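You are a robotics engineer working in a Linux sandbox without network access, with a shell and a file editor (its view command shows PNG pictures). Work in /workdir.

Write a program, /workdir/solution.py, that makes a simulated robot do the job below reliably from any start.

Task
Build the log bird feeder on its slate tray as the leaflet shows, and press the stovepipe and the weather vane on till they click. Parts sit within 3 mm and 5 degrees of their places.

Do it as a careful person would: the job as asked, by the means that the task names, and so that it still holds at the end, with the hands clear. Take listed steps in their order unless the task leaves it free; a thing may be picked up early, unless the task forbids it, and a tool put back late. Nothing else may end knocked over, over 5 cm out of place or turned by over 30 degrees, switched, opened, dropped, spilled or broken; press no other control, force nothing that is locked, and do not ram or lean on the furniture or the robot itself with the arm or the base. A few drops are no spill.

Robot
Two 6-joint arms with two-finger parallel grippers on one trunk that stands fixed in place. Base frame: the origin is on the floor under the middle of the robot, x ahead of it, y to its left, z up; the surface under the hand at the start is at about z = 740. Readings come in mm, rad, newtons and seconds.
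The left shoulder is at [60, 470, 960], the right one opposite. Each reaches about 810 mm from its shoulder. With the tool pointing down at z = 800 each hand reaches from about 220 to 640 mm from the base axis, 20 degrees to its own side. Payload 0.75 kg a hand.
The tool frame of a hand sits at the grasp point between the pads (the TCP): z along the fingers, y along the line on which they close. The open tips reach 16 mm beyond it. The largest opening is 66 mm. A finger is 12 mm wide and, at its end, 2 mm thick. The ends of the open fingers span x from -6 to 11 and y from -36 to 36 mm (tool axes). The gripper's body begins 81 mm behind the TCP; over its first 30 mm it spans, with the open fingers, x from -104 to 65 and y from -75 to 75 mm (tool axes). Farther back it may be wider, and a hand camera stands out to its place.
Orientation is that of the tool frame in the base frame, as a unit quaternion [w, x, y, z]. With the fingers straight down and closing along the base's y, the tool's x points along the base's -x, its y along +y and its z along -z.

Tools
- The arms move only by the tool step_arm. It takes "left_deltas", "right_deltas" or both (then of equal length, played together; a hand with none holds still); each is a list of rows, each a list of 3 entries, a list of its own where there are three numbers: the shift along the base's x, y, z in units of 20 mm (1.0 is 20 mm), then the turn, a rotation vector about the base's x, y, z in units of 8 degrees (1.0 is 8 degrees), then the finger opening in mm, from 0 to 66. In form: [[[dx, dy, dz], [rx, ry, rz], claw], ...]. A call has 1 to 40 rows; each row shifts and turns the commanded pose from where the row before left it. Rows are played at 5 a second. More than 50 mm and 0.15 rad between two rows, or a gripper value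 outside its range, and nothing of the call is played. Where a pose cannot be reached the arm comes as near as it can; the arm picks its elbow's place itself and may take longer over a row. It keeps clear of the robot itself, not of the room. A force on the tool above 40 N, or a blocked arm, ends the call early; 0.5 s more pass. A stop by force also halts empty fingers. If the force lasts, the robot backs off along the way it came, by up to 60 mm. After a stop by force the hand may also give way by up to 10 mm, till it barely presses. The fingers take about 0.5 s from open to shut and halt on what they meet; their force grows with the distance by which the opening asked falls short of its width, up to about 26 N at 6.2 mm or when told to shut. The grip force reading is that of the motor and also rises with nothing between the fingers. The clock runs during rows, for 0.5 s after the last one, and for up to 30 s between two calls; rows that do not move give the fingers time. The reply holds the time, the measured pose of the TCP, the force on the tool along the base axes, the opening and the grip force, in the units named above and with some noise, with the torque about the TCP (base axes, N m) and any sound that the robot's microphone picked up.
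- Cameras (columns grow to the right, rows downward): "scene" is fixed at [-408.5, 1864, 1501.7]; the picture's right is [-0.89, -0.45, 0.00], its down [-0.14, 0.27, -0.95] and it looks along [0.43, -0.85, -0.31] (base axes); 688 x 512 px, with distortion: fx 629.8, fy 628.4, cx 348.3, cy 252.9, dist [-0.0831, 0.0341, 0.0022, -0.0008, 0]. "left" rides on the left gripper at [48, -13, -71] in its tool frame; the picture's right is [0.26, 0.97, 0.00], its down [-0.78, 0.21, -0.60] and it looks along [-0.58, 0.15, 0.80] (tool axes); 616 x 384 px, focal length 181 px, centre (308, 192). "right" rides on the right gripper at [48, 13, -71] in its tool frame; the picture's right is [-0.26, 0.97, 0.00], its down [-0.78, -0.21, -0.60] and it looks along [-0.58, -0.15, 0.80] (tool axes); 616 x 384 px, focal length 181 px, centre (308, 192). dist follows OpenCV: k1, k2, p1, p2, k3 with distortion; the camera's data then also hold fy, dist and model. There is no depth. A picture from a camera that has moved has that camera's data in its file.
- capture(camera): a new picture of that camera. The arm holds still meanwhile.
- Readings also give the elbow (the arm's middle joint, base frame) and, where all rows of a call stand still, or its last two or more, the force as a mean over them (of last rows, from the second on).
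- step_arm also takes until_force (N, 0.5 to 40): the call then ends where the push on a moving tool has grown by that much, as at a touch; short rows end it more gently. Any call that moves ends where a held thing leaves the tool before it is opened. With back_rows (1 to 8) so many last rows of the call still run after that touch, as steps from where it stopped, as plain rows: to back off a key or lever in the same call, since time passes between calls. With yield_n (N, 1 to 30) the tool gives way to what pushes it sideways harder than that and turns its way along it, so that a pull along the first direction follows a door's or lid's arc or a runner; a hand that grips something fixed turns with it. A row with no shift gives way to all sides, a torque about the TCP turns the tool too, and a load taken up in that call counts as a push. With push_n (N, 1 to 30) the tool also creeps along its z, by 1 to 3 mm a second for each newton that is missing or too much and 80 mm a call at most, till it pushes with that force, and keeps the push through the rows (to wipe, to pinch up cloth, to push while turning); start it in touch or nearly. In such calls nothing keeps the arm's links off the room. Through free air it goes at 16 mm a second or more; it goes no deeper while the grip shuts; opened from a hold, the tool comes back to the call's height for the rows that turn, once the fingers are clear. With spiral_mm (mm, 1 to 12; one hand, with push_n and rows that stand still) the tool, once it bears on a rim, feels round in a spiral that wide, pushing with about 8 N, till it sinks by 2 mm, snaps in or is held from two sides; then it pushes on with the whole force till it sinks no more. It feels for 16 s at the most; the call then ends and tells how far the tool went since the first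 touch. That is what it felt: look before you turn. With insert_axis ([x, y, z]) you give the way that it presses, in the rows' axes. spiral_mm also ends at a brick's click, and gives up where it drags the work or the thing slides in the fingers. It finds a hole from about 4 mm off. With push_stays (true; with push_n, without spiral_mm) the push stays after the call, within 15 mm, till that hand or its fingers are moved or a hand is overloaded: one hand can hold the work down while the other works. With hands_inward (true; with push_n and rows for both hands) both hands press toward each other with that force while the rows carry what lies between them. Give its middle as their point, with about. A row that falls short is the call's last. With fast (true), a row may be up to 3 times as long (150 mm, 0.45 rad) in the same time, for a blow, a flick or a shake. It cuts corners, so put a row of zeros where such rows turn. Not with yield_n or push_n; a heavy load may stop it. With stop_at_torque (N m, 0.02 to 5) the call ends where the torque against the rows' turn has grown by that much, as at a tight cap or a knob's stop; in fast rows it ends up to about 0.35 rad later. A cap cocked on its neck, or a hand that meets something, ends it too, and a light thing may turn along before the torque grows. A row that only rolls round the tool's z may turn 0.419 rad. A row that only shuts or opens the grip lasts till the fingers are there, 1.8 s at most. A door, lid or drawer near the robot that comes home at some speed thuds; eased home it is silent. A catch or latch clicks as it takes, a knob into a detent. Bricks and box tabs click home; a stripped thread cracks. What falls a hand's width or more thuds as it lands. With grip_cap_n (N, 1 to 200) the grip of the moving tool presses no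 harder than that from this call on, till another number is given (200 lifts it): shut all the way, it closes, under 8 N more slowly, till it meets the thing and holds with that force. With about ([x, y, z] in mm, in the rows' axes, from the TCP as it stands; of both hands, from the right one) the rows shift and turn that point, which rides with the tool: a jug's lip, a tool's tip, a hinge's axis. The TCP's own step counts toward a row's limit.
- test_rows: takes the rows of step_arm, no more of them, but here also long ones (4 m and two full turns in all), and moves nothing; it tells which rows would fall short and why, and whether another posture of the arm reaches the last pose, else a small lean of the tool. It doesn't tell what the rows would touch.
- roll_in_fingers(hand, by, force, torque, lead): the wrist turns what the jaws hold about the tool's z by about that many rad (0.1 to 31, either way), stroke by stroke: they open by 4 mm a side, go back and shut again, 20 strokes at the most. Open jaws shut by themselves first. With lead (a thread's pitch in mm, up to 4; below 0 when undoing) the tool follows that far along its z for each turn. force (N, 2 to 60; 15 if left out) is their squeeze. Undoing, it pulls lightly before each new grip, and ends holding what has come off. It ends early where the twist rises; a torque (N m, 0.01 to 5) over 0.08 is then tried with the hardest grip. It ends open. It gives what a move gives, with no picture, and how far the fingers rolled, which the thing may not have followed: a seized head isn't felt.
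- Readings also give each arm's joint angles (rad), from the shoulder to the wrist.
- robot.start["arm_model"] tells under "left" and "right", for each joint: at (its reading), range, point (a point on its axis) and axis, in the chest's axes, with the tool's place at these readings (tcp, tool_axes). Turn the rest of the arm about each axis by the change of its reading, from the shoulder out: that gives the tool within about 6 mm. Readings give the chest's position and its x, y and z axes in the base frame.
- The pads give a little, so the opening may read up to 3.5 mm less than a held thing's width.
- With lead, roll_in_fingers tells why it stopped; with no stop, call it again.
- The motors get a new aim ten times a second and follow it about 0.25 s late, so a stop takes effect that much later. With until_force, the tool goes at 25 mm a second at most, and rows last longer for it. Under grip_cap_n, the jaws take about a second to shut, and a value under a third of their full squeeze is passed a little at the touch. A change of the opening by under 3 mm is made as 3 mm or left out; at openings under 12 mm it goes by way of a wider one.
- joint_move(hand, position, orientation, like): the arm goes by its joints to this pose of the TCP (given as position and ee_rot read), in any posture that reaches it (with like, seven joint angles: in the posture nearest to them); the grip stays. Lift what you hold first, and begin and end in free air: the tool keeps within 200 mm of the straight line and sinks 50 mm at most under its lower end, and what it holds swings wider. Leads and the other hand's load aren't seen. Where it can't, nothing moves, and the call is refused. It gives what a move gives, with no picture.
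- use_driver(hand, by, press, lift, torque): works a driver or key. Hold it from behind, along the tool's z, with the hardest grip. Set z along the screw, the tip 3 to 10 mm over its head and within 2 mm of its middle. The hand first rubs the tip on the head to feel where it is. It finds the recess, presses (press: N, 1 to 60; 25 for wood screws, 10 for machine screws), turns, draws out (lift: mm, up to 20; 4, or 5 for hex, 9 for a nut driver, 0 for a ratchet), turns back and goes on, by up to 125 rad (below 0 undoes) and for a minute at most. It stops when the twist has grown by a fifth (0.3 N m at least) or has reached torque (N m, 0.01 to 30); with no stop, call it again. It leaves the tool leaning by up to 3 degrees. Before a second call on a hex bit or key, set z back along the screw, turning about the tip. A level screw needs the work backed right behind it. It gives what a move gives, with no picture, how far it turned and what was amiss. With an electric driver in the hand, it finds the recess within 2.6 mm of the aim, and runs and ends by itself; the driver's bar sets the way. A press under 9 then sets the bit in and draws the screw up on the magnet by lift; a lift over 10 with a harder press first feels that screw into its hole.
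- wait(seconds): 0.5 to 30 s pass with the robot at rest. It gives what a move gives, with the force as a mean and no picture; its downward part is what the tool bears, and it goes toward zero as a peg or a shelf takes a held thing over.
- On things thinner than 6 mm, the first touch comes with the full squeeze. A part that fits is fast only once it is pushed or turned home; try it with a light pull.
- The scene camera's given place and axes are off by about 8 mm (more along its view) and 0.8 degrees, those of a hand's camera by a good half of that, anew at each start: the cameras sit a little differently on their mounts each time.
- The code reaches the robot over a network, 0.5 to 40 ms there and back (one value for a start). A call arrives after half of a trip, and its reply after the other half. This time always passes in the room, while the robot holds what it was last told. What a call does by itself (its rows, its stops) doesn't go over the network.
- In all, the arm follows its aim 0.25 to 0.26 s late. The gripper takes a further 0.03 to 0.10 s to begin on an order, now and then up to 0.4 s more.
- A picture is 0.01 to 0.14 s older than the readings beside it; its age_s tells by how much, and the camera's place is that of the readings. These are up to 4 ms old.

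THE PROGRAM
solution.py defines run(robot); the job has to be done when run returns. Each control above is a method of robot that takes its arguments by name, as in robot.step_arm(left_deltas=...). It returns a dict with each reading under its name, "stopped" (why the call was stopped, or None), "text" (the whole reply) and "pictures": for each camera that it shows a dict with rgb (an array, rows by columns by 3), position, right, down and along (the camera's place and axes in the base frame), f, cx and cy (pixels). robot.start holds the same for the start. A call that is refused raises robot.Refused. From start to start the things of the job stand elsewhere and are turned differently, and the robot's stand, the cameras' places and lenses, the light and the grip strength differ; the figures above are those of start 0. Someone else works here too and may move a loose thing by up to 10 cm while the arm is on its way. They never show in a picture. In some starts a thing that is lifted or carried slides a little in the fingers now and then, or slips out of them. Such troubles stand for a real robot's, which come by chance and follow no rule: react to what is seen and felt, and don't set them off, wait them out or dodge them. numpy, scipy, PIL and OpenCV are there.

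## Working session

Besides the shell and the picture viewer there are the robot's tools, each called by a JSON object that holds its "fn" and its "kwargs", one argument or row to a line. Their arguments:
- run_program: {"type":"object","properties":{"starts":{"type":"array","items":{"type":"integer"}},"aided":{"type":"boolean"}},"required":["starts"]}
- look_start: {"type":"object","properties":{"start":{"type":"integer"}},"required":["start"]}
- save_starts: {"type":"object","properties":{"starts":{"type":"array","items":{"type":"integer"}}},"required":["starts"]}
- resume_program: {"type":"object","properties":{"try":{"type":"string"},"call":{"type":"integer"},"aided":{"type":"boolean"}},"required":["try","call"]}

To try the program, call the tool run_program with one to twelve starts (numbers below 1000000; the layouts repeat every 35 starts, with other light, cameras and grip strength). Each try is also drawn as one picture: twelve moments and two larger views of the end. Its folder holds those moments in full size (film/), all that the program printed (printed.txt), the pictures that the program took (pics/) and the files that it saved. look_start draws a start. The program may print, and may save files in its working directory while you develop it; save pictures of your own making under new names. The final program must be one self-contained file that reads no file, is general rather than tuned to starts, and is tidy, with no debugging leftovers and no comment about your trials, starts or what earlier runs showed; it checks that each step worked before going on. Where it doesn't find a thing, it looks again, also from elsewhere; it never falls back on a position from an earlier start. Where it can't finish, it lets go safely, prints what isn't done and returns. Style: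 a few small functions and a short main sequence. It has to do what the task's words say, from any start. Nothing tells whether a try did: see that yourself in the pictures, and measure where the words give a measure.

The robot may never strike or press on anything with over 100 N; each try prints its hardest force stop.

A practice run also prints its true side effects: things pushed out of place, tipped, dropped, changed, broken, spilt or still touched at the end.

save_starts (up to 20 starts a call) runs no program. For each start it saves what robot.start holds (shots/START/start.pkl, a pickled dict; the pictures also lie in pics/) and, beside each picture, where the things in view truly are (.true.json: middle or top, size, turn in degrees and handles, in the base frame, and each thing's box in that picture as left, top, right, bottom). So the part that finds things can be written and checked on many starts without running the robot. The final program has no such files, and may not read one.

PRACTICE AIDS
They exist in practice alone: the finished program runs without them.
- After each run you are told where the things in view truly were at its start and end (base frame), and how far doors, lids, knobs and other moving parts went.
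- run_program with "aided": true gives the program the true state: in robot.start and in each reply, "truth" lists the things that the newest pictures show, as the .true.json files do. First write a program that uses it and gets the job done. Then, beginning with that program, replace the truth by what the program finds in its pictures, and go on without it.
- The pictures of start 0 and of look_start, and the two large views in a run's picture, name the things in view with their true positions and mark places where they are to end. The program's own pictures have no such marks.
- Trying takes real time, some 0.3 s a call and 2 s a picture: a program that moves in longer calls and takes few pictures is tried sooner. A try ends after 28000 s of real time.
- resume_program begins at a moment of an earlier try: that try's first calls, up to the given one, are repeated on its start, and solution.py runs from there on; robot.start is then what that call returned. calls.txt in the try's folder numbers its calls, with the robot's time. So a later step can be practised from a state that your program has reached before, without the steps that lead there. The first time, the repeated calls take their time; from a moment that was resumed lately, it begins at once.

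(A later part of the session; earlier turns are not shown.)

```bash
cd /workdir; ls; wc -l dev/src/*; cat dev/src/00_head.py dev/src/10_geometry.py dev/src/15_parts.py
```

```text
dev
pics
runs
shots
solution.py
start0
   37 dev/src/00_head.py
  136 dev/src/10_geometry.py
  101 dev/src/15_parts.py
  160 dev/src/20_vision.py
  211 dev/src/25_search.py
  271 dev/src/30_arm.py
   86 dev/src/40_setup.py
  137 dev/src/45_site.py
  234 dev/src/50_plan.py
  436 dev/src/60_handle.py
   33 dev/src/70_main.py
 1842 total
from collections import Counter
from contextlib import contextmanager, suppress
from functools import cache, cached_property
from itertools import product
from operator import itemgetter

import cv2
import numpy as np
from numpy.linalg import inv, norm
from scipy.ndimage import distance_transform_edt, maximum_filter1d
from scipy.optimize import least_squares
from scipy.spatial import ConvexHull
from scipy.spatial.transform import Rotation

TABLE = 740.0
merit = itemgetter(0)

# Ranges of log(red / green), log(blue / green) and log(green), each relative to the table's colour.
COLOURS = {
    'table': [(-0.08, 0.06), (-0.08, 0.10), (-1.6, 0.8)],
    'pine': [(0.15, 0.55), (-0.70, -0.18), (-1.6, 0.5)],
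    'walnut': [(0.15, 0.50), (-0.30, 0.02), (-2.0, 0.0)],
    'grain': [(0.03, 0.25), (-0.50, -0.10), (-1.8, 0.0)],
    'birch': [(-0.08, 0.06), (-0.12, 0.10), (-0.8, 1.0)],
    'slate': [(-0.22, -0.06), (0.10, 0.28), (-1.8, 0.0)],
    'red': [(0.45, 1.30), (-0.20, 0.18), (-2.2, -0.1)],
    'green': [(-0.80, -0.22), (-0.25, 0.15), (-2.2, 0.1)],
    'brass': [(-0.05, 0.45), (-1.30, -0.15), (-1.8, 0.9)],
    'copper': [(0.28, 1.00), (-1.20, -0.25), (-1.8, 0.6)],
    'black': [(-0.25, 0.05), (-0.02, 0.32), (-3.5, -0.6)],
    'iron': [(-0.25, 0.30), (-0.15, 0.32), (-3.5, -0.6)],
    'ink': [(-0.40, 0.60), (-0.60, 0.25), (-3.0, -0.4)],
    'hole': [(-0.20, 0.80), (-0.90, 0.25), (-4.0, -0.45)],
    'finger': [(-0.25, 0.15), (-0.10, 0.35), (-3.5, -0.4)],
}
MATERIAL = {name: index for index, name in enumerate(COLOURS)}
PALETTE = np.array(list(COLOURS.values()), np.float32)
# ---------------------------------------------------------------- poses

X, Y, Z = np.eye(3)
DOWNWARD = np.diag([-1.0, 1.0, -1.0])


def pose(position=(0, 0, 0), rotation=np.eye(3)):
    result = np.eye(4)
    result[:3, :3], result[:3, 3] = rotation, position
    return result


def turn(vector):
    """The rotation matrix of a rotation vector."""
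    return cv2.Rodrigues(np.array(vector, float))[0]


def spin(axis, degrees):
    return turn(axis * np.radians(degrees))


def turn_vector(rotation):
    return Rotation.from_matrix(rotation).as_rotvec()


def shifted(frame, offset):
    return pose(offset) @ frame


def raised(frame, height):
    return shifted(frame, (0, 0, height))


def moved(frame, points):
    return points @ frame[:3, :3].T + frame[:3, 3]


def unit(vectors):
    return vectors / (norm(vectors, axis=-1, keepdims=True) + 1e-12)


def between(start, end, step):
    """Poses on the straight way from start to end, about step millimetres apart; a radian counts as 150."""
    shift, twist = end[:3, 3] - start[:3, 3], turn_vector(end[:3, :3] @ start[:3, :3].T)
    shares = np.linspace(0, 1, int(max(norm(shift), 150 * norm(twist)) / step) + 2)[1:]
    return np.array([pose(start[:3, 3] + share * shift, turn(share * twist) @ start[:3, :3]) for share in shares])


def misfit(frame, place):
    """How a frame lies off its place, along and about the place's axes, in millimetres and degrees."""
    relative = inv(place) @ frame
    return np.concatenate([relative[:3, 3], np.degrees(turn_vector(relative[:3, :3]))])


def heading(frame):
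    """The direction of a frame's x axis on the table, in degrees."""
    return np.degrees(np.arctan2(frame[1, 0], frame[0, 0]))


# ---------------------------------------------------------------- shapes

class Shape:
    """A rigid thing made of convex solids, each given as (material, corner points)."""

    def __init__(self, solids):
        self.materials = np.array([MATERIAL[name] for name, _ in solids])
        self.corners = np.vstack([points for _, points in solids])
        self.middles = np.array([np.mean(points, axis=0) for _, points in solids])
        planes, ends, sides, owners, first = [], [], [], [], 0
        for index, (_, points) in enumerate(solids):
            hull = ConvexHull(points)
            planes.append(np.unique(hull.equations.round(5) + 0.0, axis=0))
            normals = hull.equations[:, :3]
            for face, corner in np.argwhere(hull.neighbors > np.arange(len(normals))[:, None]):
                pair = normals[[face, hull.neighbors[face, corner]]]
                if pair[0] @ pair[1] < 0.9999:
                    ends.append(first + np.delete(hull.simplices[face], corner))
                    sides.append(pair)
                    owners.append(index)
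            first += len(points)
        self.ends, self.sides, self.owners = np.array(ends), np.array(sides), np.array(owners)
        self.planes = np.vstack(planes).astype(np.float32)
        self.starts = np.cumsum([0] + [len(group) for group in planes[:-1]])
        self.low, self.high = self.corners.min(axis=0), self.corners.max(axis=0)
        self.filling = np.vstack([lattice(*zip(points.min(axis=0), points.max(axis=0)), 25) for _, points in solids])

    def hit(self, eye, rays):
        """How far along each ray from the eye the shape is met, and the material there."""
        depth, material = np.full(len(rays), np.inf), np.zeros(len(rays), int)
        with np.errstate(all='ignore'):
            slabs = (np.array([self.low, self.high]) - eye)[:, None] / rays
            near = slabs.min(axis=0).max(axis=1) <= slabs.max(axis=0).min(axis=1)
            if near.any():
                slope = rays[near].astype(np.float32) @ self.planes[:, :3].T
                reach = -(self.planes @ np.append(eye, 1).astype(np.float32)) / slope
                enter = np.maximum.reduceat(np.where(slope < 0, reach, -np.inf), self.starts, axis=1)
                leave = np.minimum.reduceat(np.where(slope >= 0, reach, np.inf), self.starts, axis=1)
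                enter[(enter > leave) | (enter < 0)] = np.inf
                depth[near], material[near] = enter.min(axis=1), self.materials[enter.argmin(axis=1)]
        return depth, material * np.isfinite(depth)


def box(x, y, z):
    return np.array([(a, b, c) for a in x for b in y for c in z], float)


def lattice(x, y, z, step):
    """Points about step apart that fill a box."""
    return box(*(np.linspace(low, high, int((high - low) / step + 1.7)) for low, high in (x, y, z)))


def both(half):
    return -half, half


def lathe(profile, x=0.0, y=0.0, sides=16):
    """The points of a solid of revolution about an upright axis, from (z, radius) pairs."""
    angles = np.arange(sides) * 2 * np.pi / sides
    return np.array([(x + r * np.cos(a), y + r * np.sin(a), z) for z, r in profile for a in angles])


def rod(profile, squareness, sides=24):
    """The points of a rod along x with a rounded square section, from (x, half width) pairs."""
    angles = np.arange(sides) * 2 * np.pi / sides
    ring = np.column_stack([np.cos(angles), np.sin(angles)])
    ring /= norm(ring, squareness, axis=1, keepdims=True)
    return np.array([(x, *(half * point)) for x, half in profile for point in ring])


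def plate(outline, thickness):
    """The points of a flat plate in the x-z plane."""
    return np.array([(x, y, z) for x, z in outline for y in both(thickness / 2)], float)


def disc(x, z, radius):
    return 'hole', lathe([(z - 0.05, radius), (z + 0.05, radius)], x)
# ---------------------------------------------------------------- the parts, as measured

def log_solids(wood, hole):
    """A notched log along x with a hole on either side of its middle."""
    core = rod([(-hole - 14, 11.8), (hole + 14, 11.8)], 2.7)
    core[:, 2] = np.where(abs(core[:, 2]) > 5.5, np.sign(core[:, 2]) * 6, core[:, 2])
    solids = [(wood, core), (wood, rod([(14 - hole, 11.8), (hole - 14, 11.8)], 2.7))]
    for end in (1, -1):
        solids.append((wood, rod([(end * (hole + x), r) for x, r in [(14, 11.8), (21, 11.8), (22, 10.8)]], 2.7)))
        solids.append(('grain', rod([(end * (hole + x), 10.5) for x in (22, 22.05)], 2.7)))
        solids += [disc(end * hole, z, 3.4) for z in both(6)]
    return solids


def gable_solids(paint, pin):
    face = [(-30, 8), (30, 8), (30, 38.5), (7, 53), (-7, 53), (-30, 38.5)]
    spike = lathe([(53, pin), (85.5, pin), (87, pin - 1)])
    return log_solids('pine', 45) + [(paint, plate(face, 11.8)), ('brass', spike)]


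def roof_solids():
    """The origin is on top of the ridge beam, and x runs from the small hole to the large one."""
    slope = [(12, -20.6), (73, -61.7), (69.5, -66), (12, -26.6)]
    solids = [('pine', box(both(66), both(12), (-22, 0))), disc(-35, 0, 4.3), disc(35, 0, 6.25)]
    return solids + [('green', np.array([(x, side * y, z) for x in both(66) for y, z in slope])) for side in (1, -1)]


def vane_solids():
    """The origin is at the mouth of the socket, and x points to the fish's head."""
    body = [(19.3, 37.2), (11.6, 43), (-0.3, 44.7), (-12.8, 37.2), (-0.8, 29.6), (12.1, 31.4)]
    tail = [(-12.3, 37.2), (-20.6, 43.4), (-20.6, 29.6)]
    solids = lathe([(0, 8), (17.7, 8)]), lathe([(17.7, 1.9), (30.6, 1.9)], sides=8), plate(body, 1.6), plate(tail, 1.6)
    return [('copper', points) for points in solids]


def pipe_solids():
    profiles = [(0, 9), (30.5, 9)], [(30.5, 6), (33.4, 6)], [(33.4, 13), (34, 13), (42.5, 0.5)]
    return [('iron', lathe(profile)) for profile in profiles]


def tray_solids():
    """The origin is on top of the slate, and x points away from the red rail."""
    solids = [('slate', box(both(72), both(105), (-0.5, 0))), ('black', box(both(72), both(105), (-11.5, -0.5))),
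              ('black', box(both(30), both(60), (-14, -11.5))),
              ('red', box((-72, -64), both(80), (0, 8))), ('pine', box((66, 72), both(80), (0, 8)))]
    cradle = [box((48, 64), (82, 104), (0, 16)), box((59, 64), (82, 104), (16, 24.5)),
              box((48, 59), (82, 86), (16, 24.5)), box((48, 59), (100, 104), (16, 24.5))]
    for x, y in [(1, 1), (1, -1), (-1, 1), (-1, -1)]:
        solids.append(('brass', lathe([(0, 2.5), (91.5, 2.5), (93.3, 1)], 35 * x, 45 * y)))
        solids += [('pine', block * (x, y, 1)) for block in cradle]
    return solids


def leaflet_solids():
    """The leaning card, known by its picture of the feeder from above; the origin is on its bottom edge."""
    printed = [('green', 0.6, (7, 36), (15, 77)), ('green', 0.6, (-36, -7), (15, 77)), ('pine', 0.6, (-7, 7), (15, 77)),
               ('ink', 0.3, both(51), (11, 81)), ('table', 0.0, (-91, 329), (0, 297))]
    return [(colour, box((-raised, 1), across, up) @ spin(Y, 30).T) for colour, raised, across, up in printed]


SHAPES = {name: Shape(solids) for name, solids in {
    'tray': tray_solids(),
    'leaflet': leaflet_solids(),
    'perch': [('birch', rod([(-58, 5.3), (-57.3, 6), (57.3, 6), (58, 5.3)], 2, 16))],
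    'long log': log_solids('pine', 45),
    'short log': log_solids('walnut', 35),
    'red gable': gable_solids('red', 3),
    'green gable': gable_solids('green', 5),
    'roof': roof_solids(),
    'vane': vane_solids(),
    'pipe': pipe_solids(),
}.items()}

KIT = Counter({'leaflet': 1, 'roof': 1, 'red gable': 1, 'green gable': 1, 'long log': 6, 'short log': 6, 'perch': 2,
               'pipe': 1, 'vane': 1})
REVERSIBLE = 'perch', 'long log', 'short log', 'red gable', 'green gable'
PINNED = {'long log': 45, 'short log': 35, 'red gable': 45, 'green gable': 45, 'roof': 35}  # from the middle to each hole
PRESSED = 'pipe', 'vane'
RESTS = {name: [np.eye(3)] for name in SHAPES}
RESTS['pipe'] = [spin(Y, 83)]
RESTS['red gable'] = RESTS['green gable'] = [np.eye(3), spin(X, 95.3)]
RESTS['vane'] += [spin(X, 90) @ spin(Z, roll) for roll in (0, 180, -16, 16, 164, 196)]


def leaflet_steps():
    """The parts in the leaflet's order, each with its place on the tray and how far it slides down into it."""
    for y in both(93):
        yield 'perch', pose((0, y, 22)), 8.5
    for z in (12, 36, 60):
        for x in both(-35):
            yield 'long log', pose((x, 0, z), spin(Z, 90)), 99.3 - z
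        for y in both(45):
            yield 'short log', pose((0, y, z + 12)), 87.3 - z
    yield 'green gable', pose((35, 0, 84), spin(Z, 90)), 15.3
    yield 'red gable', pose((-35, 0, 84), spin(Z, 90)), 15.3
    yield 'roof', pose((0, 0, 161)), 32
    yield 'pipe', pose((35, 0, 161)), 10
    yield 'vane', pose((-35, 0, 161), spin(Z, 90)), 10


STEPS = list(leaflet_steps())
```

```bash
cd /workdir; cat dev/src/45_site.py dev/src/50_plan.py
```

```text
# ---------------------------------------------------------------- keeping track of the table

class Site:
    """What is known of the table: the tray with what is built on it, and the things that lie around."""

    def __init__(self, arms, tray):
        self.arms, self.built, self.loose = arms, [Thing('tray', tray)], []
        self.lost, self.doubted, self.tried, self.attempt = [], [], [], 0

    @property
    def tray(self):
        return self.built[0]

    @property
    def due(self):
        """The leaflet's next step."""
        return STEPS[len(self.built) - 1]

    def besides(self, *things):
        return [thing for thing in self.built + self.loose if thing not in things]

    @contextmanager
    def including(self, part):
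        """Reckon for a while with a part that is neither loose nor built yet."""
        self.loose.append(part)
        try:
            yield
        finally:
            self.loose.remove(part)

    def feeder(self, tray):
        """The tray and what is built on it, as they stand when the tray has this frame."""
        return [thing.at(tray @ inv(self.tray.frame) @ thing.frame) for thing in self.built]

    def sight(self, view, point, others=(), expected=None, otherwise=None):
        """The tray's frame as a camera sees it around a point on it, if it does; the map follows it."""
        tray = level(self.tray.frame if expected is None else expected)
        motion, found = align(view, self.feeder(tray), [*self.loose, *others], tray @ pose(point),
                              (3, 3, 0.25, 0.25, 0.25, 0.7), (12, 8, 4, 2, 2))
        dbg('    sight %.2f' % found, diff(motion @ tray @ pose(point), tray @ pose(point)))
        show('sight %.2f' % found, view, self.feeder(motion @ tray), [*self.loose, *others])
        if found < 0.35:
            return otherwise
        tray = motion @ tray
        if abs(misfit(level(tray), self.tray.frame)).max() > 1.5:
            self.built = self.feeder(level(tray))
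        return tray

    def refind_tray(self):
        """Look for the tray from above, with a free hand."""
        for arm, roll in product(self.arms, (0, 70, -70)):
            view = None if arm.load else self.look_at(arm, self.tray.heart, [(330, roll)])
            seen = view and spot_tray(view, [self.tray.frame], self.feeder)
            if seen is not None and self.sight(view, np.zeros(3), [], seen) is not None:
                return
        raise Failure('the tray is no longer seen')

    def missing(self):
        return KIT - Counter(thing.name for thing in self.built + self.loose)

    def go(self, arm, goal, **options):
        """Swing one arm to a pose, with the other one out of its way."""
        relief = Relief(self.besides())
        for other in self.arms:
            if other is not arm:
                other.park(relief)
        arm.swing(goal, relief, **options)

    def lose(self, thing):
        dbg('    lost', thing.name, thing.heart)
        self.loose = [other for other in self.loose if other is not thing]
        self.lost.append(thing)
        self.doubted.append(thing.heart)

    def credit(self, thing):
        """How far a find is to be trusted, in view of those at its place that came to nothing."""
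        return 0.8 ** sum(norm(thing.heart - point) < 25 for point in self.doubted)

    def refresh(self, view, *skipped):
        """Follow up the loose things that a picture should show and does not."""
        for thing in [thing for thing in self.loose if thing not in skipped and thing.name != 'leaflet']:
            if norm(thing.heart - view.camera[:3, 3]) < 330:
                suits, share = agreement(view, thing, self.besides(thing))
                if share > 0.7 and suits < 0.3:
                    dbg('    refresh', thing.name, thing.heart, suits, share)
                    self.refind(view, thing)

    def refind(self, view, thing):
        """Look for a loose thing around its last place; gives it as found, or None."""
        for quality, seen in find([view], thing.name, self.besides(thing), centre=thing.heart, reach=130, tumbled=True):
            dbg('    refound', thing.name, seen.heart, quality)
            if quality > 0.5:
                self.loose[self.loose.index(thing)] = seen
                return seen
        return self.lose(thing)

    def look_at(self, arm, point, stances):
        """A picture of a point from the first stance that the hand can take, or None."""
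        relief, (points, margins) = Relief(self.besides()), hand_points(66)
        for goal in (arm.viewpoint(point, *stance) for stance in stances):
            if goal is not None and relief.dip(goal, points, margins + 2) < 0:
                self.go(arm, goal, opening=66)
                return arm.look()
        return None

    def views(self, targets, distance):
        """Pictures of points on the table, each given with a roll of the hand and taken by the nearer arm."""
        views = [self.look_at(arm, np.array([x, y, TABLE]), [(distance, roll * SIGN[arm.side])])
                 for arm in sorted(self.arms, key=lambda arm: arm.parked) for (x, y), roll in targets if y * SIGN[arm.side] >= 0]
        return [view for view in views if view is not None]

    def rounds(self):
        """Sets of pictures, each with the quality that a find must have: first where things were lost, then everywhere."""
        for thing, (distance, roll) in product(self.lost, ((250, 0), (330, 80))):
            yield self.views([(thing.heart[:2], roll)], distance), 0.5
        middle = self.tray.frame[1, 3]
        spots = [(300, 370, 0), (310, 130, 0), (480, 400, -40), (650, 390, 0), (620, 150, 0), (510, 250, 60)]
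        for distance, twist, needed in ((270, 0, 0.47), (310, 70, 0.42), (230, -70, 0.3)):
            targets = [((x, middle + sign * y), roll + twist) for sign in (1, -1) for x, y, roll in spots]
            yield self.views(targets + [((310, middle), twist - 40), ((650, middle), twist + 40)], distance), needed

    def search(self, names, tumbled=True):
        """Look round till all things of these kinds are known, or all views are tried."""
        rounds = self.rounds()
        while any(name in names for name in self.missing()):
            views, needed = next(rounds, (None, None))
            if views is None:
                break
            for view in views:
                self.refresh(view)
            for name, count in self.missing().items():
                fits = [(quality * self.credit(seen), seen)
                        for quality, seen in find(views, name, self.besides(), count + 1, tumbled=tumbled)]
                dbg('   search', name, len(views), [(round(quality, 2), seen.heart[:2].round().tolist()) for quality, seen in fits])
                bar = needed + 0.2 * ('log' in name and not tumbled)
                self.loose += [seen for quality, seen in sorted(fits, key=merit, reverse=True)[:count] if quality > bar]
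        self.lost = []
# ---------------------------------------------------------------- choosing grasps and routes

WIDTH = {'perch': 12, 'long log': 23.6, 'short log': 23.6, 'red gable': 11.8, 'green gable': 11.8, 'roof': 24, 'pipe': 18,
         'vane': 16}
PITCHES = 0, 12, -12, 22, -22, 30, -30, 37, -37, 43, -43, 49, -49
SLANTS = [side * pitch for pitch in (36, 42, 52, 60, 70, 85, 100, 115, 130, 138) for side in (1, -1)]
HOVER, HANDOVER, EMPTY = 22, 4.0, 5


def opening_for(name):
    return round(WIDTH[name] + 12)


def pinch(point, yaw, roll, pitch, beyond):
    """The tool pose that pinches a point of a part, with the fingertips somewhat beyond it."""
    rotation = spin(Z, yaw) @ spin(X, roll) @ spin(Y, pitch) @ DOWNWARD
    return pose(point - rotation @ (TIPS - beyond * Z), rotation)


def roomy(points):
    """Whether points in the tool's frame keep their distance from the camera and the gripper's body."""
    return norm(points - (48, 0, -71), axis=1).min() > 38 and points[:, 2].min() > -66


def socket_grasps(name):
    """Pinches of the pipe's or the vane's socket, each with its cost."""
    for yaw, skew, roll, pitch in product((0, 180), (0, 16, -16, 30, -30, 40, -40), (0, 20, -20, 35, -35), SLANTS):
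        cost = abs(skew) / 20 + abs(roll) / 5 + (abs(pitch) - 35) / 15 + 6 * (abs(pitch) < 50)
        yield pinch((0, 0, 11), yaw + skew + 90 * (name == 'vane'), roll, pitch, 5.5 - abs(skew) / 16), cost
    for yaw, skew, pitch in product((0, 180) * (name == 'vane'), (0, 16, -16), PITCHES):
        yield pinch((0, 0, 10.5), yaw + skew, 0, pitch, 5), abs(skew) / 40 + (pitch / 45) ** 2


def beam_grasps(name):
    """Pinches across a long part, each with its cost; the last ones serve to set a fallen part upright."""
    height, beyond = {'perch': (-2, 2), 'roof': (-10, 3)}.get(name, (42, 10) if 'gable' in name else (-3, 4))
    spans, skews, rolls = (0, 10, -10), (0,) if name == 'roof' else (0, 15, -15), (0, 10, -10)
    if 'log' in name or name == 'perch':
        spans, skews = spans + (20, -20, 50, -50), skews + (28, -28)
        rolls = (0, 12, -12, 24, -24) + (36, -36) * (name == 'perch')
    for span, yaw, skew, roll, pitch in product(spans, (0, 180), skews, rolls, PITCHES):
        cost = abs(span) / 12 + abs(skew) / 5 + abs(roll) / 6 + (pitch / 45) ** 2
        if cost < 9.5 or 'log' not in name:
            yield pinch((span, 0, height + abs(roll) / 10), yaw + skew, roll, pitch, beyond), cost
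    for yaw, pitch in product((0, 180), (0, 12, -12, 22, -22, 37, -37, 43, -43, 49, -49, 55, -55)):
        for span, roll, beyond in product((0, 12, -12, 50, -50) * ('log' in name), (0, 45, -45, 90, -90), (4, -1)):
            yield pinch((span, 0, 0), yaw, roll, pitch, beyond), 5.7 - abs(pitch) / 200 + abs(span) / 25 - beyond / 5
        for slant in (pitch, pitch + 95, pitch - 95) * ('gable' in name):
            yield pinch((0, 0, 26), yaw + 90, 0, slant, 4), 4.5 + abs(slant) / 200


@cache
def grasps(name):
    """The tool poses in a part's frame that hold it, and how much each is to be avoided."""
    options = [(tool, cost) for tool, cost in (socket_grasps if name in PRESSED else beam_grasps)(name)
               if roomy(moved(inv(tool), SHAPES[name].filling))]
    return tuple(np.array(column) for column in zip(*sorted(options, key=itemgetter(1))))


def pressings(name):
    """The tool poses in a part's frame in which the fingertips bear on it from above, on either side of its axis."""
    height, yaws = (40, range(0, 360, 20)) if name == 'pipe' else (17.7, (0, 180))
    return np.array([pinch((0, 0, height), yaw, 0, pitch, 0) @ pose((4 * np.sign(pitch), 0, 0))
                     for pitch, yaw in product(PITCHES, yaws)])


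def likenesses(name, place):
    """The poses in which a part looks the same as in its place."""
    yaws = range(0, 360, 15) if name == 'pipe' else (0, 180) if name in REVERSIBLE else (0,)
    rolls = (0, 12, -12, 24, -24, 36, -36) if name == 'perch' else (0,)
    return np.array([place @ pose(rotation=spin(Z, yaw) @ spin(X, roll)) for yaw, roll in product(yaws, rolls)])


def standoff(tools):
    """Where the hand stops for a last look before it takes a part."""
    return raised(tools @ pose((0, 0, -45)), 15)


def effort(arm, relief, opening, tools, approaches, allowed=2.0):
    """How awkward it is to bring the hand to each pose from its approach; infinite where it cannot be done."""
    cost = np.where(tools[..., 2, 2] < -0.3, 3 * np.maximum(arm.strain(tools), arm.strain(approaches)), np.inf)
    possible, (points, margins) = np.isfinite(cost), hand_points(opening)
    tight, wide = (relief.dip(tools[possible], points, margins + more).clip(0) for more in (0, 1))
    tight = np.maximum(tight, relief.dip(approaches[possible], points, margins))
    cost[possible] += np.where(tight > allowed, np.inf, 0.15 * tight + 0.05 * wide.clip(0, 25))
    return cost


class Route:
    """The ways of getting a kind of part into its place, at once or by way of free spots on the table."""

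    def __init__(self, site, name, place, slide, relief):
        self.site, self.name, self.slide, self.relief = site, name, slide, relief
        self.places = likenesses(name, place)
        self.allowed = 16 if 'log' in name and slide > 40 else 2
        self.grasps, self.costs = grasps(name)
        self.rests = [resting(name, way) for way in RESTS[name] + [spin(Y, 90), spin(Y, -90)] * ('log' in name)]

    def staleness(self, arm):
        """For each grasp, an extra cost that grows each time its like is tried in the same step."""
        axes = [abs(grasp[:3, 2]) for name, hand, grasp in self.site.tried if (name, hand) == (self.name, arm)]
        return 0.6 * np.sum(abs(self.grasps[:, :3, 2]) @ np.reshape(axes, (-1, 3)).T > 0.99, axis=1)

    def placing(self, arm, held, leeway=0):
        """The effort of placing, for each likeness of the place and each of these grasps."""
        tools = self.site.tray.frame @ self.places[:, None] @ held
        costs = effort(arm, self.relief, opening_for(self.name), tools, raised(tools, self.slide + HOVER), self.allowed + leeway)
        return costs + 4 * abs(tools[..., 2, 1]) * (self.name == 'perch')  # its flats should go in upright

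    def taking(self, arm, relief, frames, held, allowed=2):
        tools = frames[..., None, :, :] @ held
        return effort(arm, relief, opening_for(self.name), tools, standoff(tools), allowed)

    @cached_property
    def finish(self):
        """For each arm and grasp, the cost of placing with it; crooked grasps will not do."""
        result, square = {}, self.costs < 4
        for arm in self.site.arms:
            result[arm] = np.full(len(self.costs), np.inf)
            result[arm][square] = self.placing(arm, self.grasps[square]).min(axis=0) + (self.costs + self.staleness(arm))[square]
        return result

    @cached_property
    def spots(self):
        """Free places on the table where the part could be set down."""
        random, middle = np.random.default_rng([len(self.site.built), self.site.attempt]), self.site.tray.frame[1, 3]
        draws = random.uniform((270, middle - 400, 0, 1 - len(self.rests)), (650, middle + 400, 360, len(self.rests)), (8000, 4))
        spots = np.array([pose((x, y, 0), spin(Z, yaw)) @ self.rests[max(int(way), 0)] for x, y, yaw, way in draws])
        return spots[self.relief.free(spots, self.name)][:600]

    @cached_property
    def onward(self):
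        """For each spot, the cost of getting the part from there into its place."""
        tables, cost = {}, np.full(len(self.spots), np.inf)
        handy = np.hstack([np.flatnonzero((rest @ self.grasps)[:, 2, 2] < -0.5)[:60] for rest in self.rests])
        for arm, finish in self.finish.items():
            chosen = np.union1d(np.argsort(finish + self.costs)[:24], handy)
            tables[arm] = chosen, self.taking(arm, self.relief, self.spots, self.grasps[chosen])
        for _ in range(3):
            for arm, (chosen, table) in tables.items():
                rest = np.minimum(self.finish[arm][chosen], (table + cost[:, None]).min(axis=0) + HANDOVER)
                cost = np.minimum(cost, (table + self.costs[chosen] + rest).min(axis=1))
        return cost

    def staging(self, arm, held, allowed=2):
        """The cost of going on by way of each spot, for each of these grasps; a part that stands tall may fall."""
        tallness = (self.spots[:, 2, 3] - self.rests[0][2, 3]).clip(0) / 8
        return self.taking(arm, self.relief, self.spots, held, allowed) + (self.onward.clip(0, 100) + tallness)[:, None] + HANDOVER

    def start(self, parts, direct=True, ignored=()):
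        """The best first move with one of the parts, as (part, arm, grasp), or None."""
        picks = {}
        for part in parts:
            relief = Relief(self.site.besides(part, *ignored))
            for arm in self.site.arms:
                picks[part, arm] = self.taking(arm, relief, part.frame, self.grasps) + self.costs + self.staleness(arm)
        totals = {key: costs + (self.finish[key[1]] if direct else np.inf) for key, costs in picks.items()}
        if min(total.min() for total in totals.values()) > HANDOVER + 3:
            for key in sorted(picks, key=lambda key: picks[key].min())[:4]:
                chosen = np.argsort(picks[key])[:40]
                staged = picks[key][chosen] + self.staging(key[1], self.grasps[chosen]).min(axis=0)
                totals[key][chosen] = np.minimum(totals[key][chosen], staged)
        best = min(totals, key=lambda key: totals[key].min())
        dbg('  start', self.name, best[0].heart, best[1].side, 'cost %.1f' % totals[best].min(), 'grasp %.1f' % self.costs[totals[best].argmin()], 'direct' if np.isclose(totals[best].min(), (picks[best] + self.finish[best[1]])[totals[best].argmin()]) else 'staged')
        return (*best, self.grasps[totals[best].argmin()]) if totals[best].min() < 100 else None

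    def place(self, arm):
        """The pose on the tray in which the held part can go into its place, or None."""
        costs = self.placing(arm, inv(arm.load.frame)[None], leeway=3)[:, 0]
        askew = abs(arm.load.frame[1, 1]) < 0.85 or abs(moved(inv(arm.load.frame), TIPS)[0]) > 32
        return None if askew and self.name in PINNED or np.isinf(costs.min()) else self.places[costs.argmin()]

    def spot(self, arm, apart):
        """The best spot to set the held part down on, perhaps well apart from the other things, or None."""
        hearts = np.array([thing.heart for thing in self.site.besides()])
        crowding = 0.2 * apart * (160 - norm(self.spots[:, None, :2, 3] - hearts[:, :2], axis=2).min(axis=1)).clip(0)
        for allowed in (2, 12, 60):
            costs = self.staging(arm, inv(arm.load.frame)[None], allowed)[:, 0] + crowding
            if costs.min() < (100 if allowed == 2 else np.inf):
                return self.spots[costs.argmin()]
        return None


def route_for(site, name, *gone):
    """The route of a part: to the next place if its kind is due, else to the last place of its kind."""
    steps = STEPS[len(site.built) - 1:]
    index = 0 if steps[0][0] == name else max(index for index, step in enumerate(steps) if step[0] == name)
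    coming = [Thing(kind, site.tray.frame @ place) for kind, place, _ in steps[:index]]
    return Route(site, *steps[index], Relief(site.besides(*gone) + coming))


def misplaced(site, part):
    """Whether a loose part lies on the tray, or where the growing feeder will make it hard to take."""
    if part.name == 'leaflet' or norm((part.heart - site.tray.heart)[:2]) > 260:
        return False
    last = max(index for index, step in enumerate(STEPS) if step[0] == part.name)
    feeder = [Thing(kind, site.tray.frame @ place) for kind, place, _ in STEPS[:last]]
    fixed, (held, costs) = [thing for thing in site.besides() if thing.name in ('tray', 'leaflet')], grasps(part.name)
    tools = part.frame @ held
    now, later = (min((effort(arm, relief, opening_for(part.name), tools, standoff(tools)) + costs).min() for arm in site.arms)
                  for relief in (Relief(fixed + site.built), Relief(fixed + feeder)))
    return site.tray.holds(part.heart, 8) or later >= max(now + 3, 9)


def hindrances(site, parts):
    """The loose things that are in the way of the hand that would take one of the parts, the worst first."""
    others = [thing for thing in site.loose if thing.name != 'leaflet' and thing not in parts]
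    if not (move := route_for(site, parts[0].name).start(parts, ignored=others)):
        return []
    tool = move[0].frame @ move[2]
    tools, (points, margins) = np.array([tool, standoff(tool)]), hand_points(opening_for(parts[0].name))
    return sorted(others, key=lambda other: -Relief([other]).dip(tools, points, margins).max())[:3]


def tow(site, log):
    """How to steer a log nearer by one of its notches, as (arm, tool pose in its frame, shift), or None."""
    relief, options = Relief(site.besides(log)), []
    leans = np.array([pinch((0, 0, 0), *angles, 0) for angles in product(range(0, 360, 10), range(-45, 46, 10), PITCHES)])
    for arm, end in product(site.arms, (1, -1)):
        ahead = end * spin(Z, heading(log.frame)) @ X
        notch = log.heart + (log.shape.high[0] - 22) * ahead + 9 * Z
        tools = shifted(leans, notch)
        costs = effort(arm, relief, 0, tools, standoff(tools)) + 3 * leans[:, 2, 2]
        tools, costs = tools[np.argsort(costs)[:40]], np.sort(costs)[:40]
        for swerve, length in product((0, 18, -18, 35, -35), (40, 70, 100)):
            shift = length * spin(Z, swerve) @ ahead
            before, after = norm(np.array([notch, notch + shift]) - shoulder(arm.side), axis=1)
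            trailing = pose(notch + shift, spin(Z, swerve * length / 150)) @ pose(-notch) @ log.frame
            if after < before - 10 and relief.free(between(log.frame, trailing, 35), log.name).all():
                way = np.array([shifted(tools, share * shift) for share in (0.25, 0.5, 0.75, 1)])
                totals = costs + effort(arm, relief, 0, way, raised(way, 50)).max(axis=0) + after / 10
                options.append((totals.min(), arm, inv(log.frame) @ tools[totals.argmin()], shift))
    best = min(options, key=merit, default=(np.inf,))
    return best[1:] if np.isfinite(best[0]) else None
```

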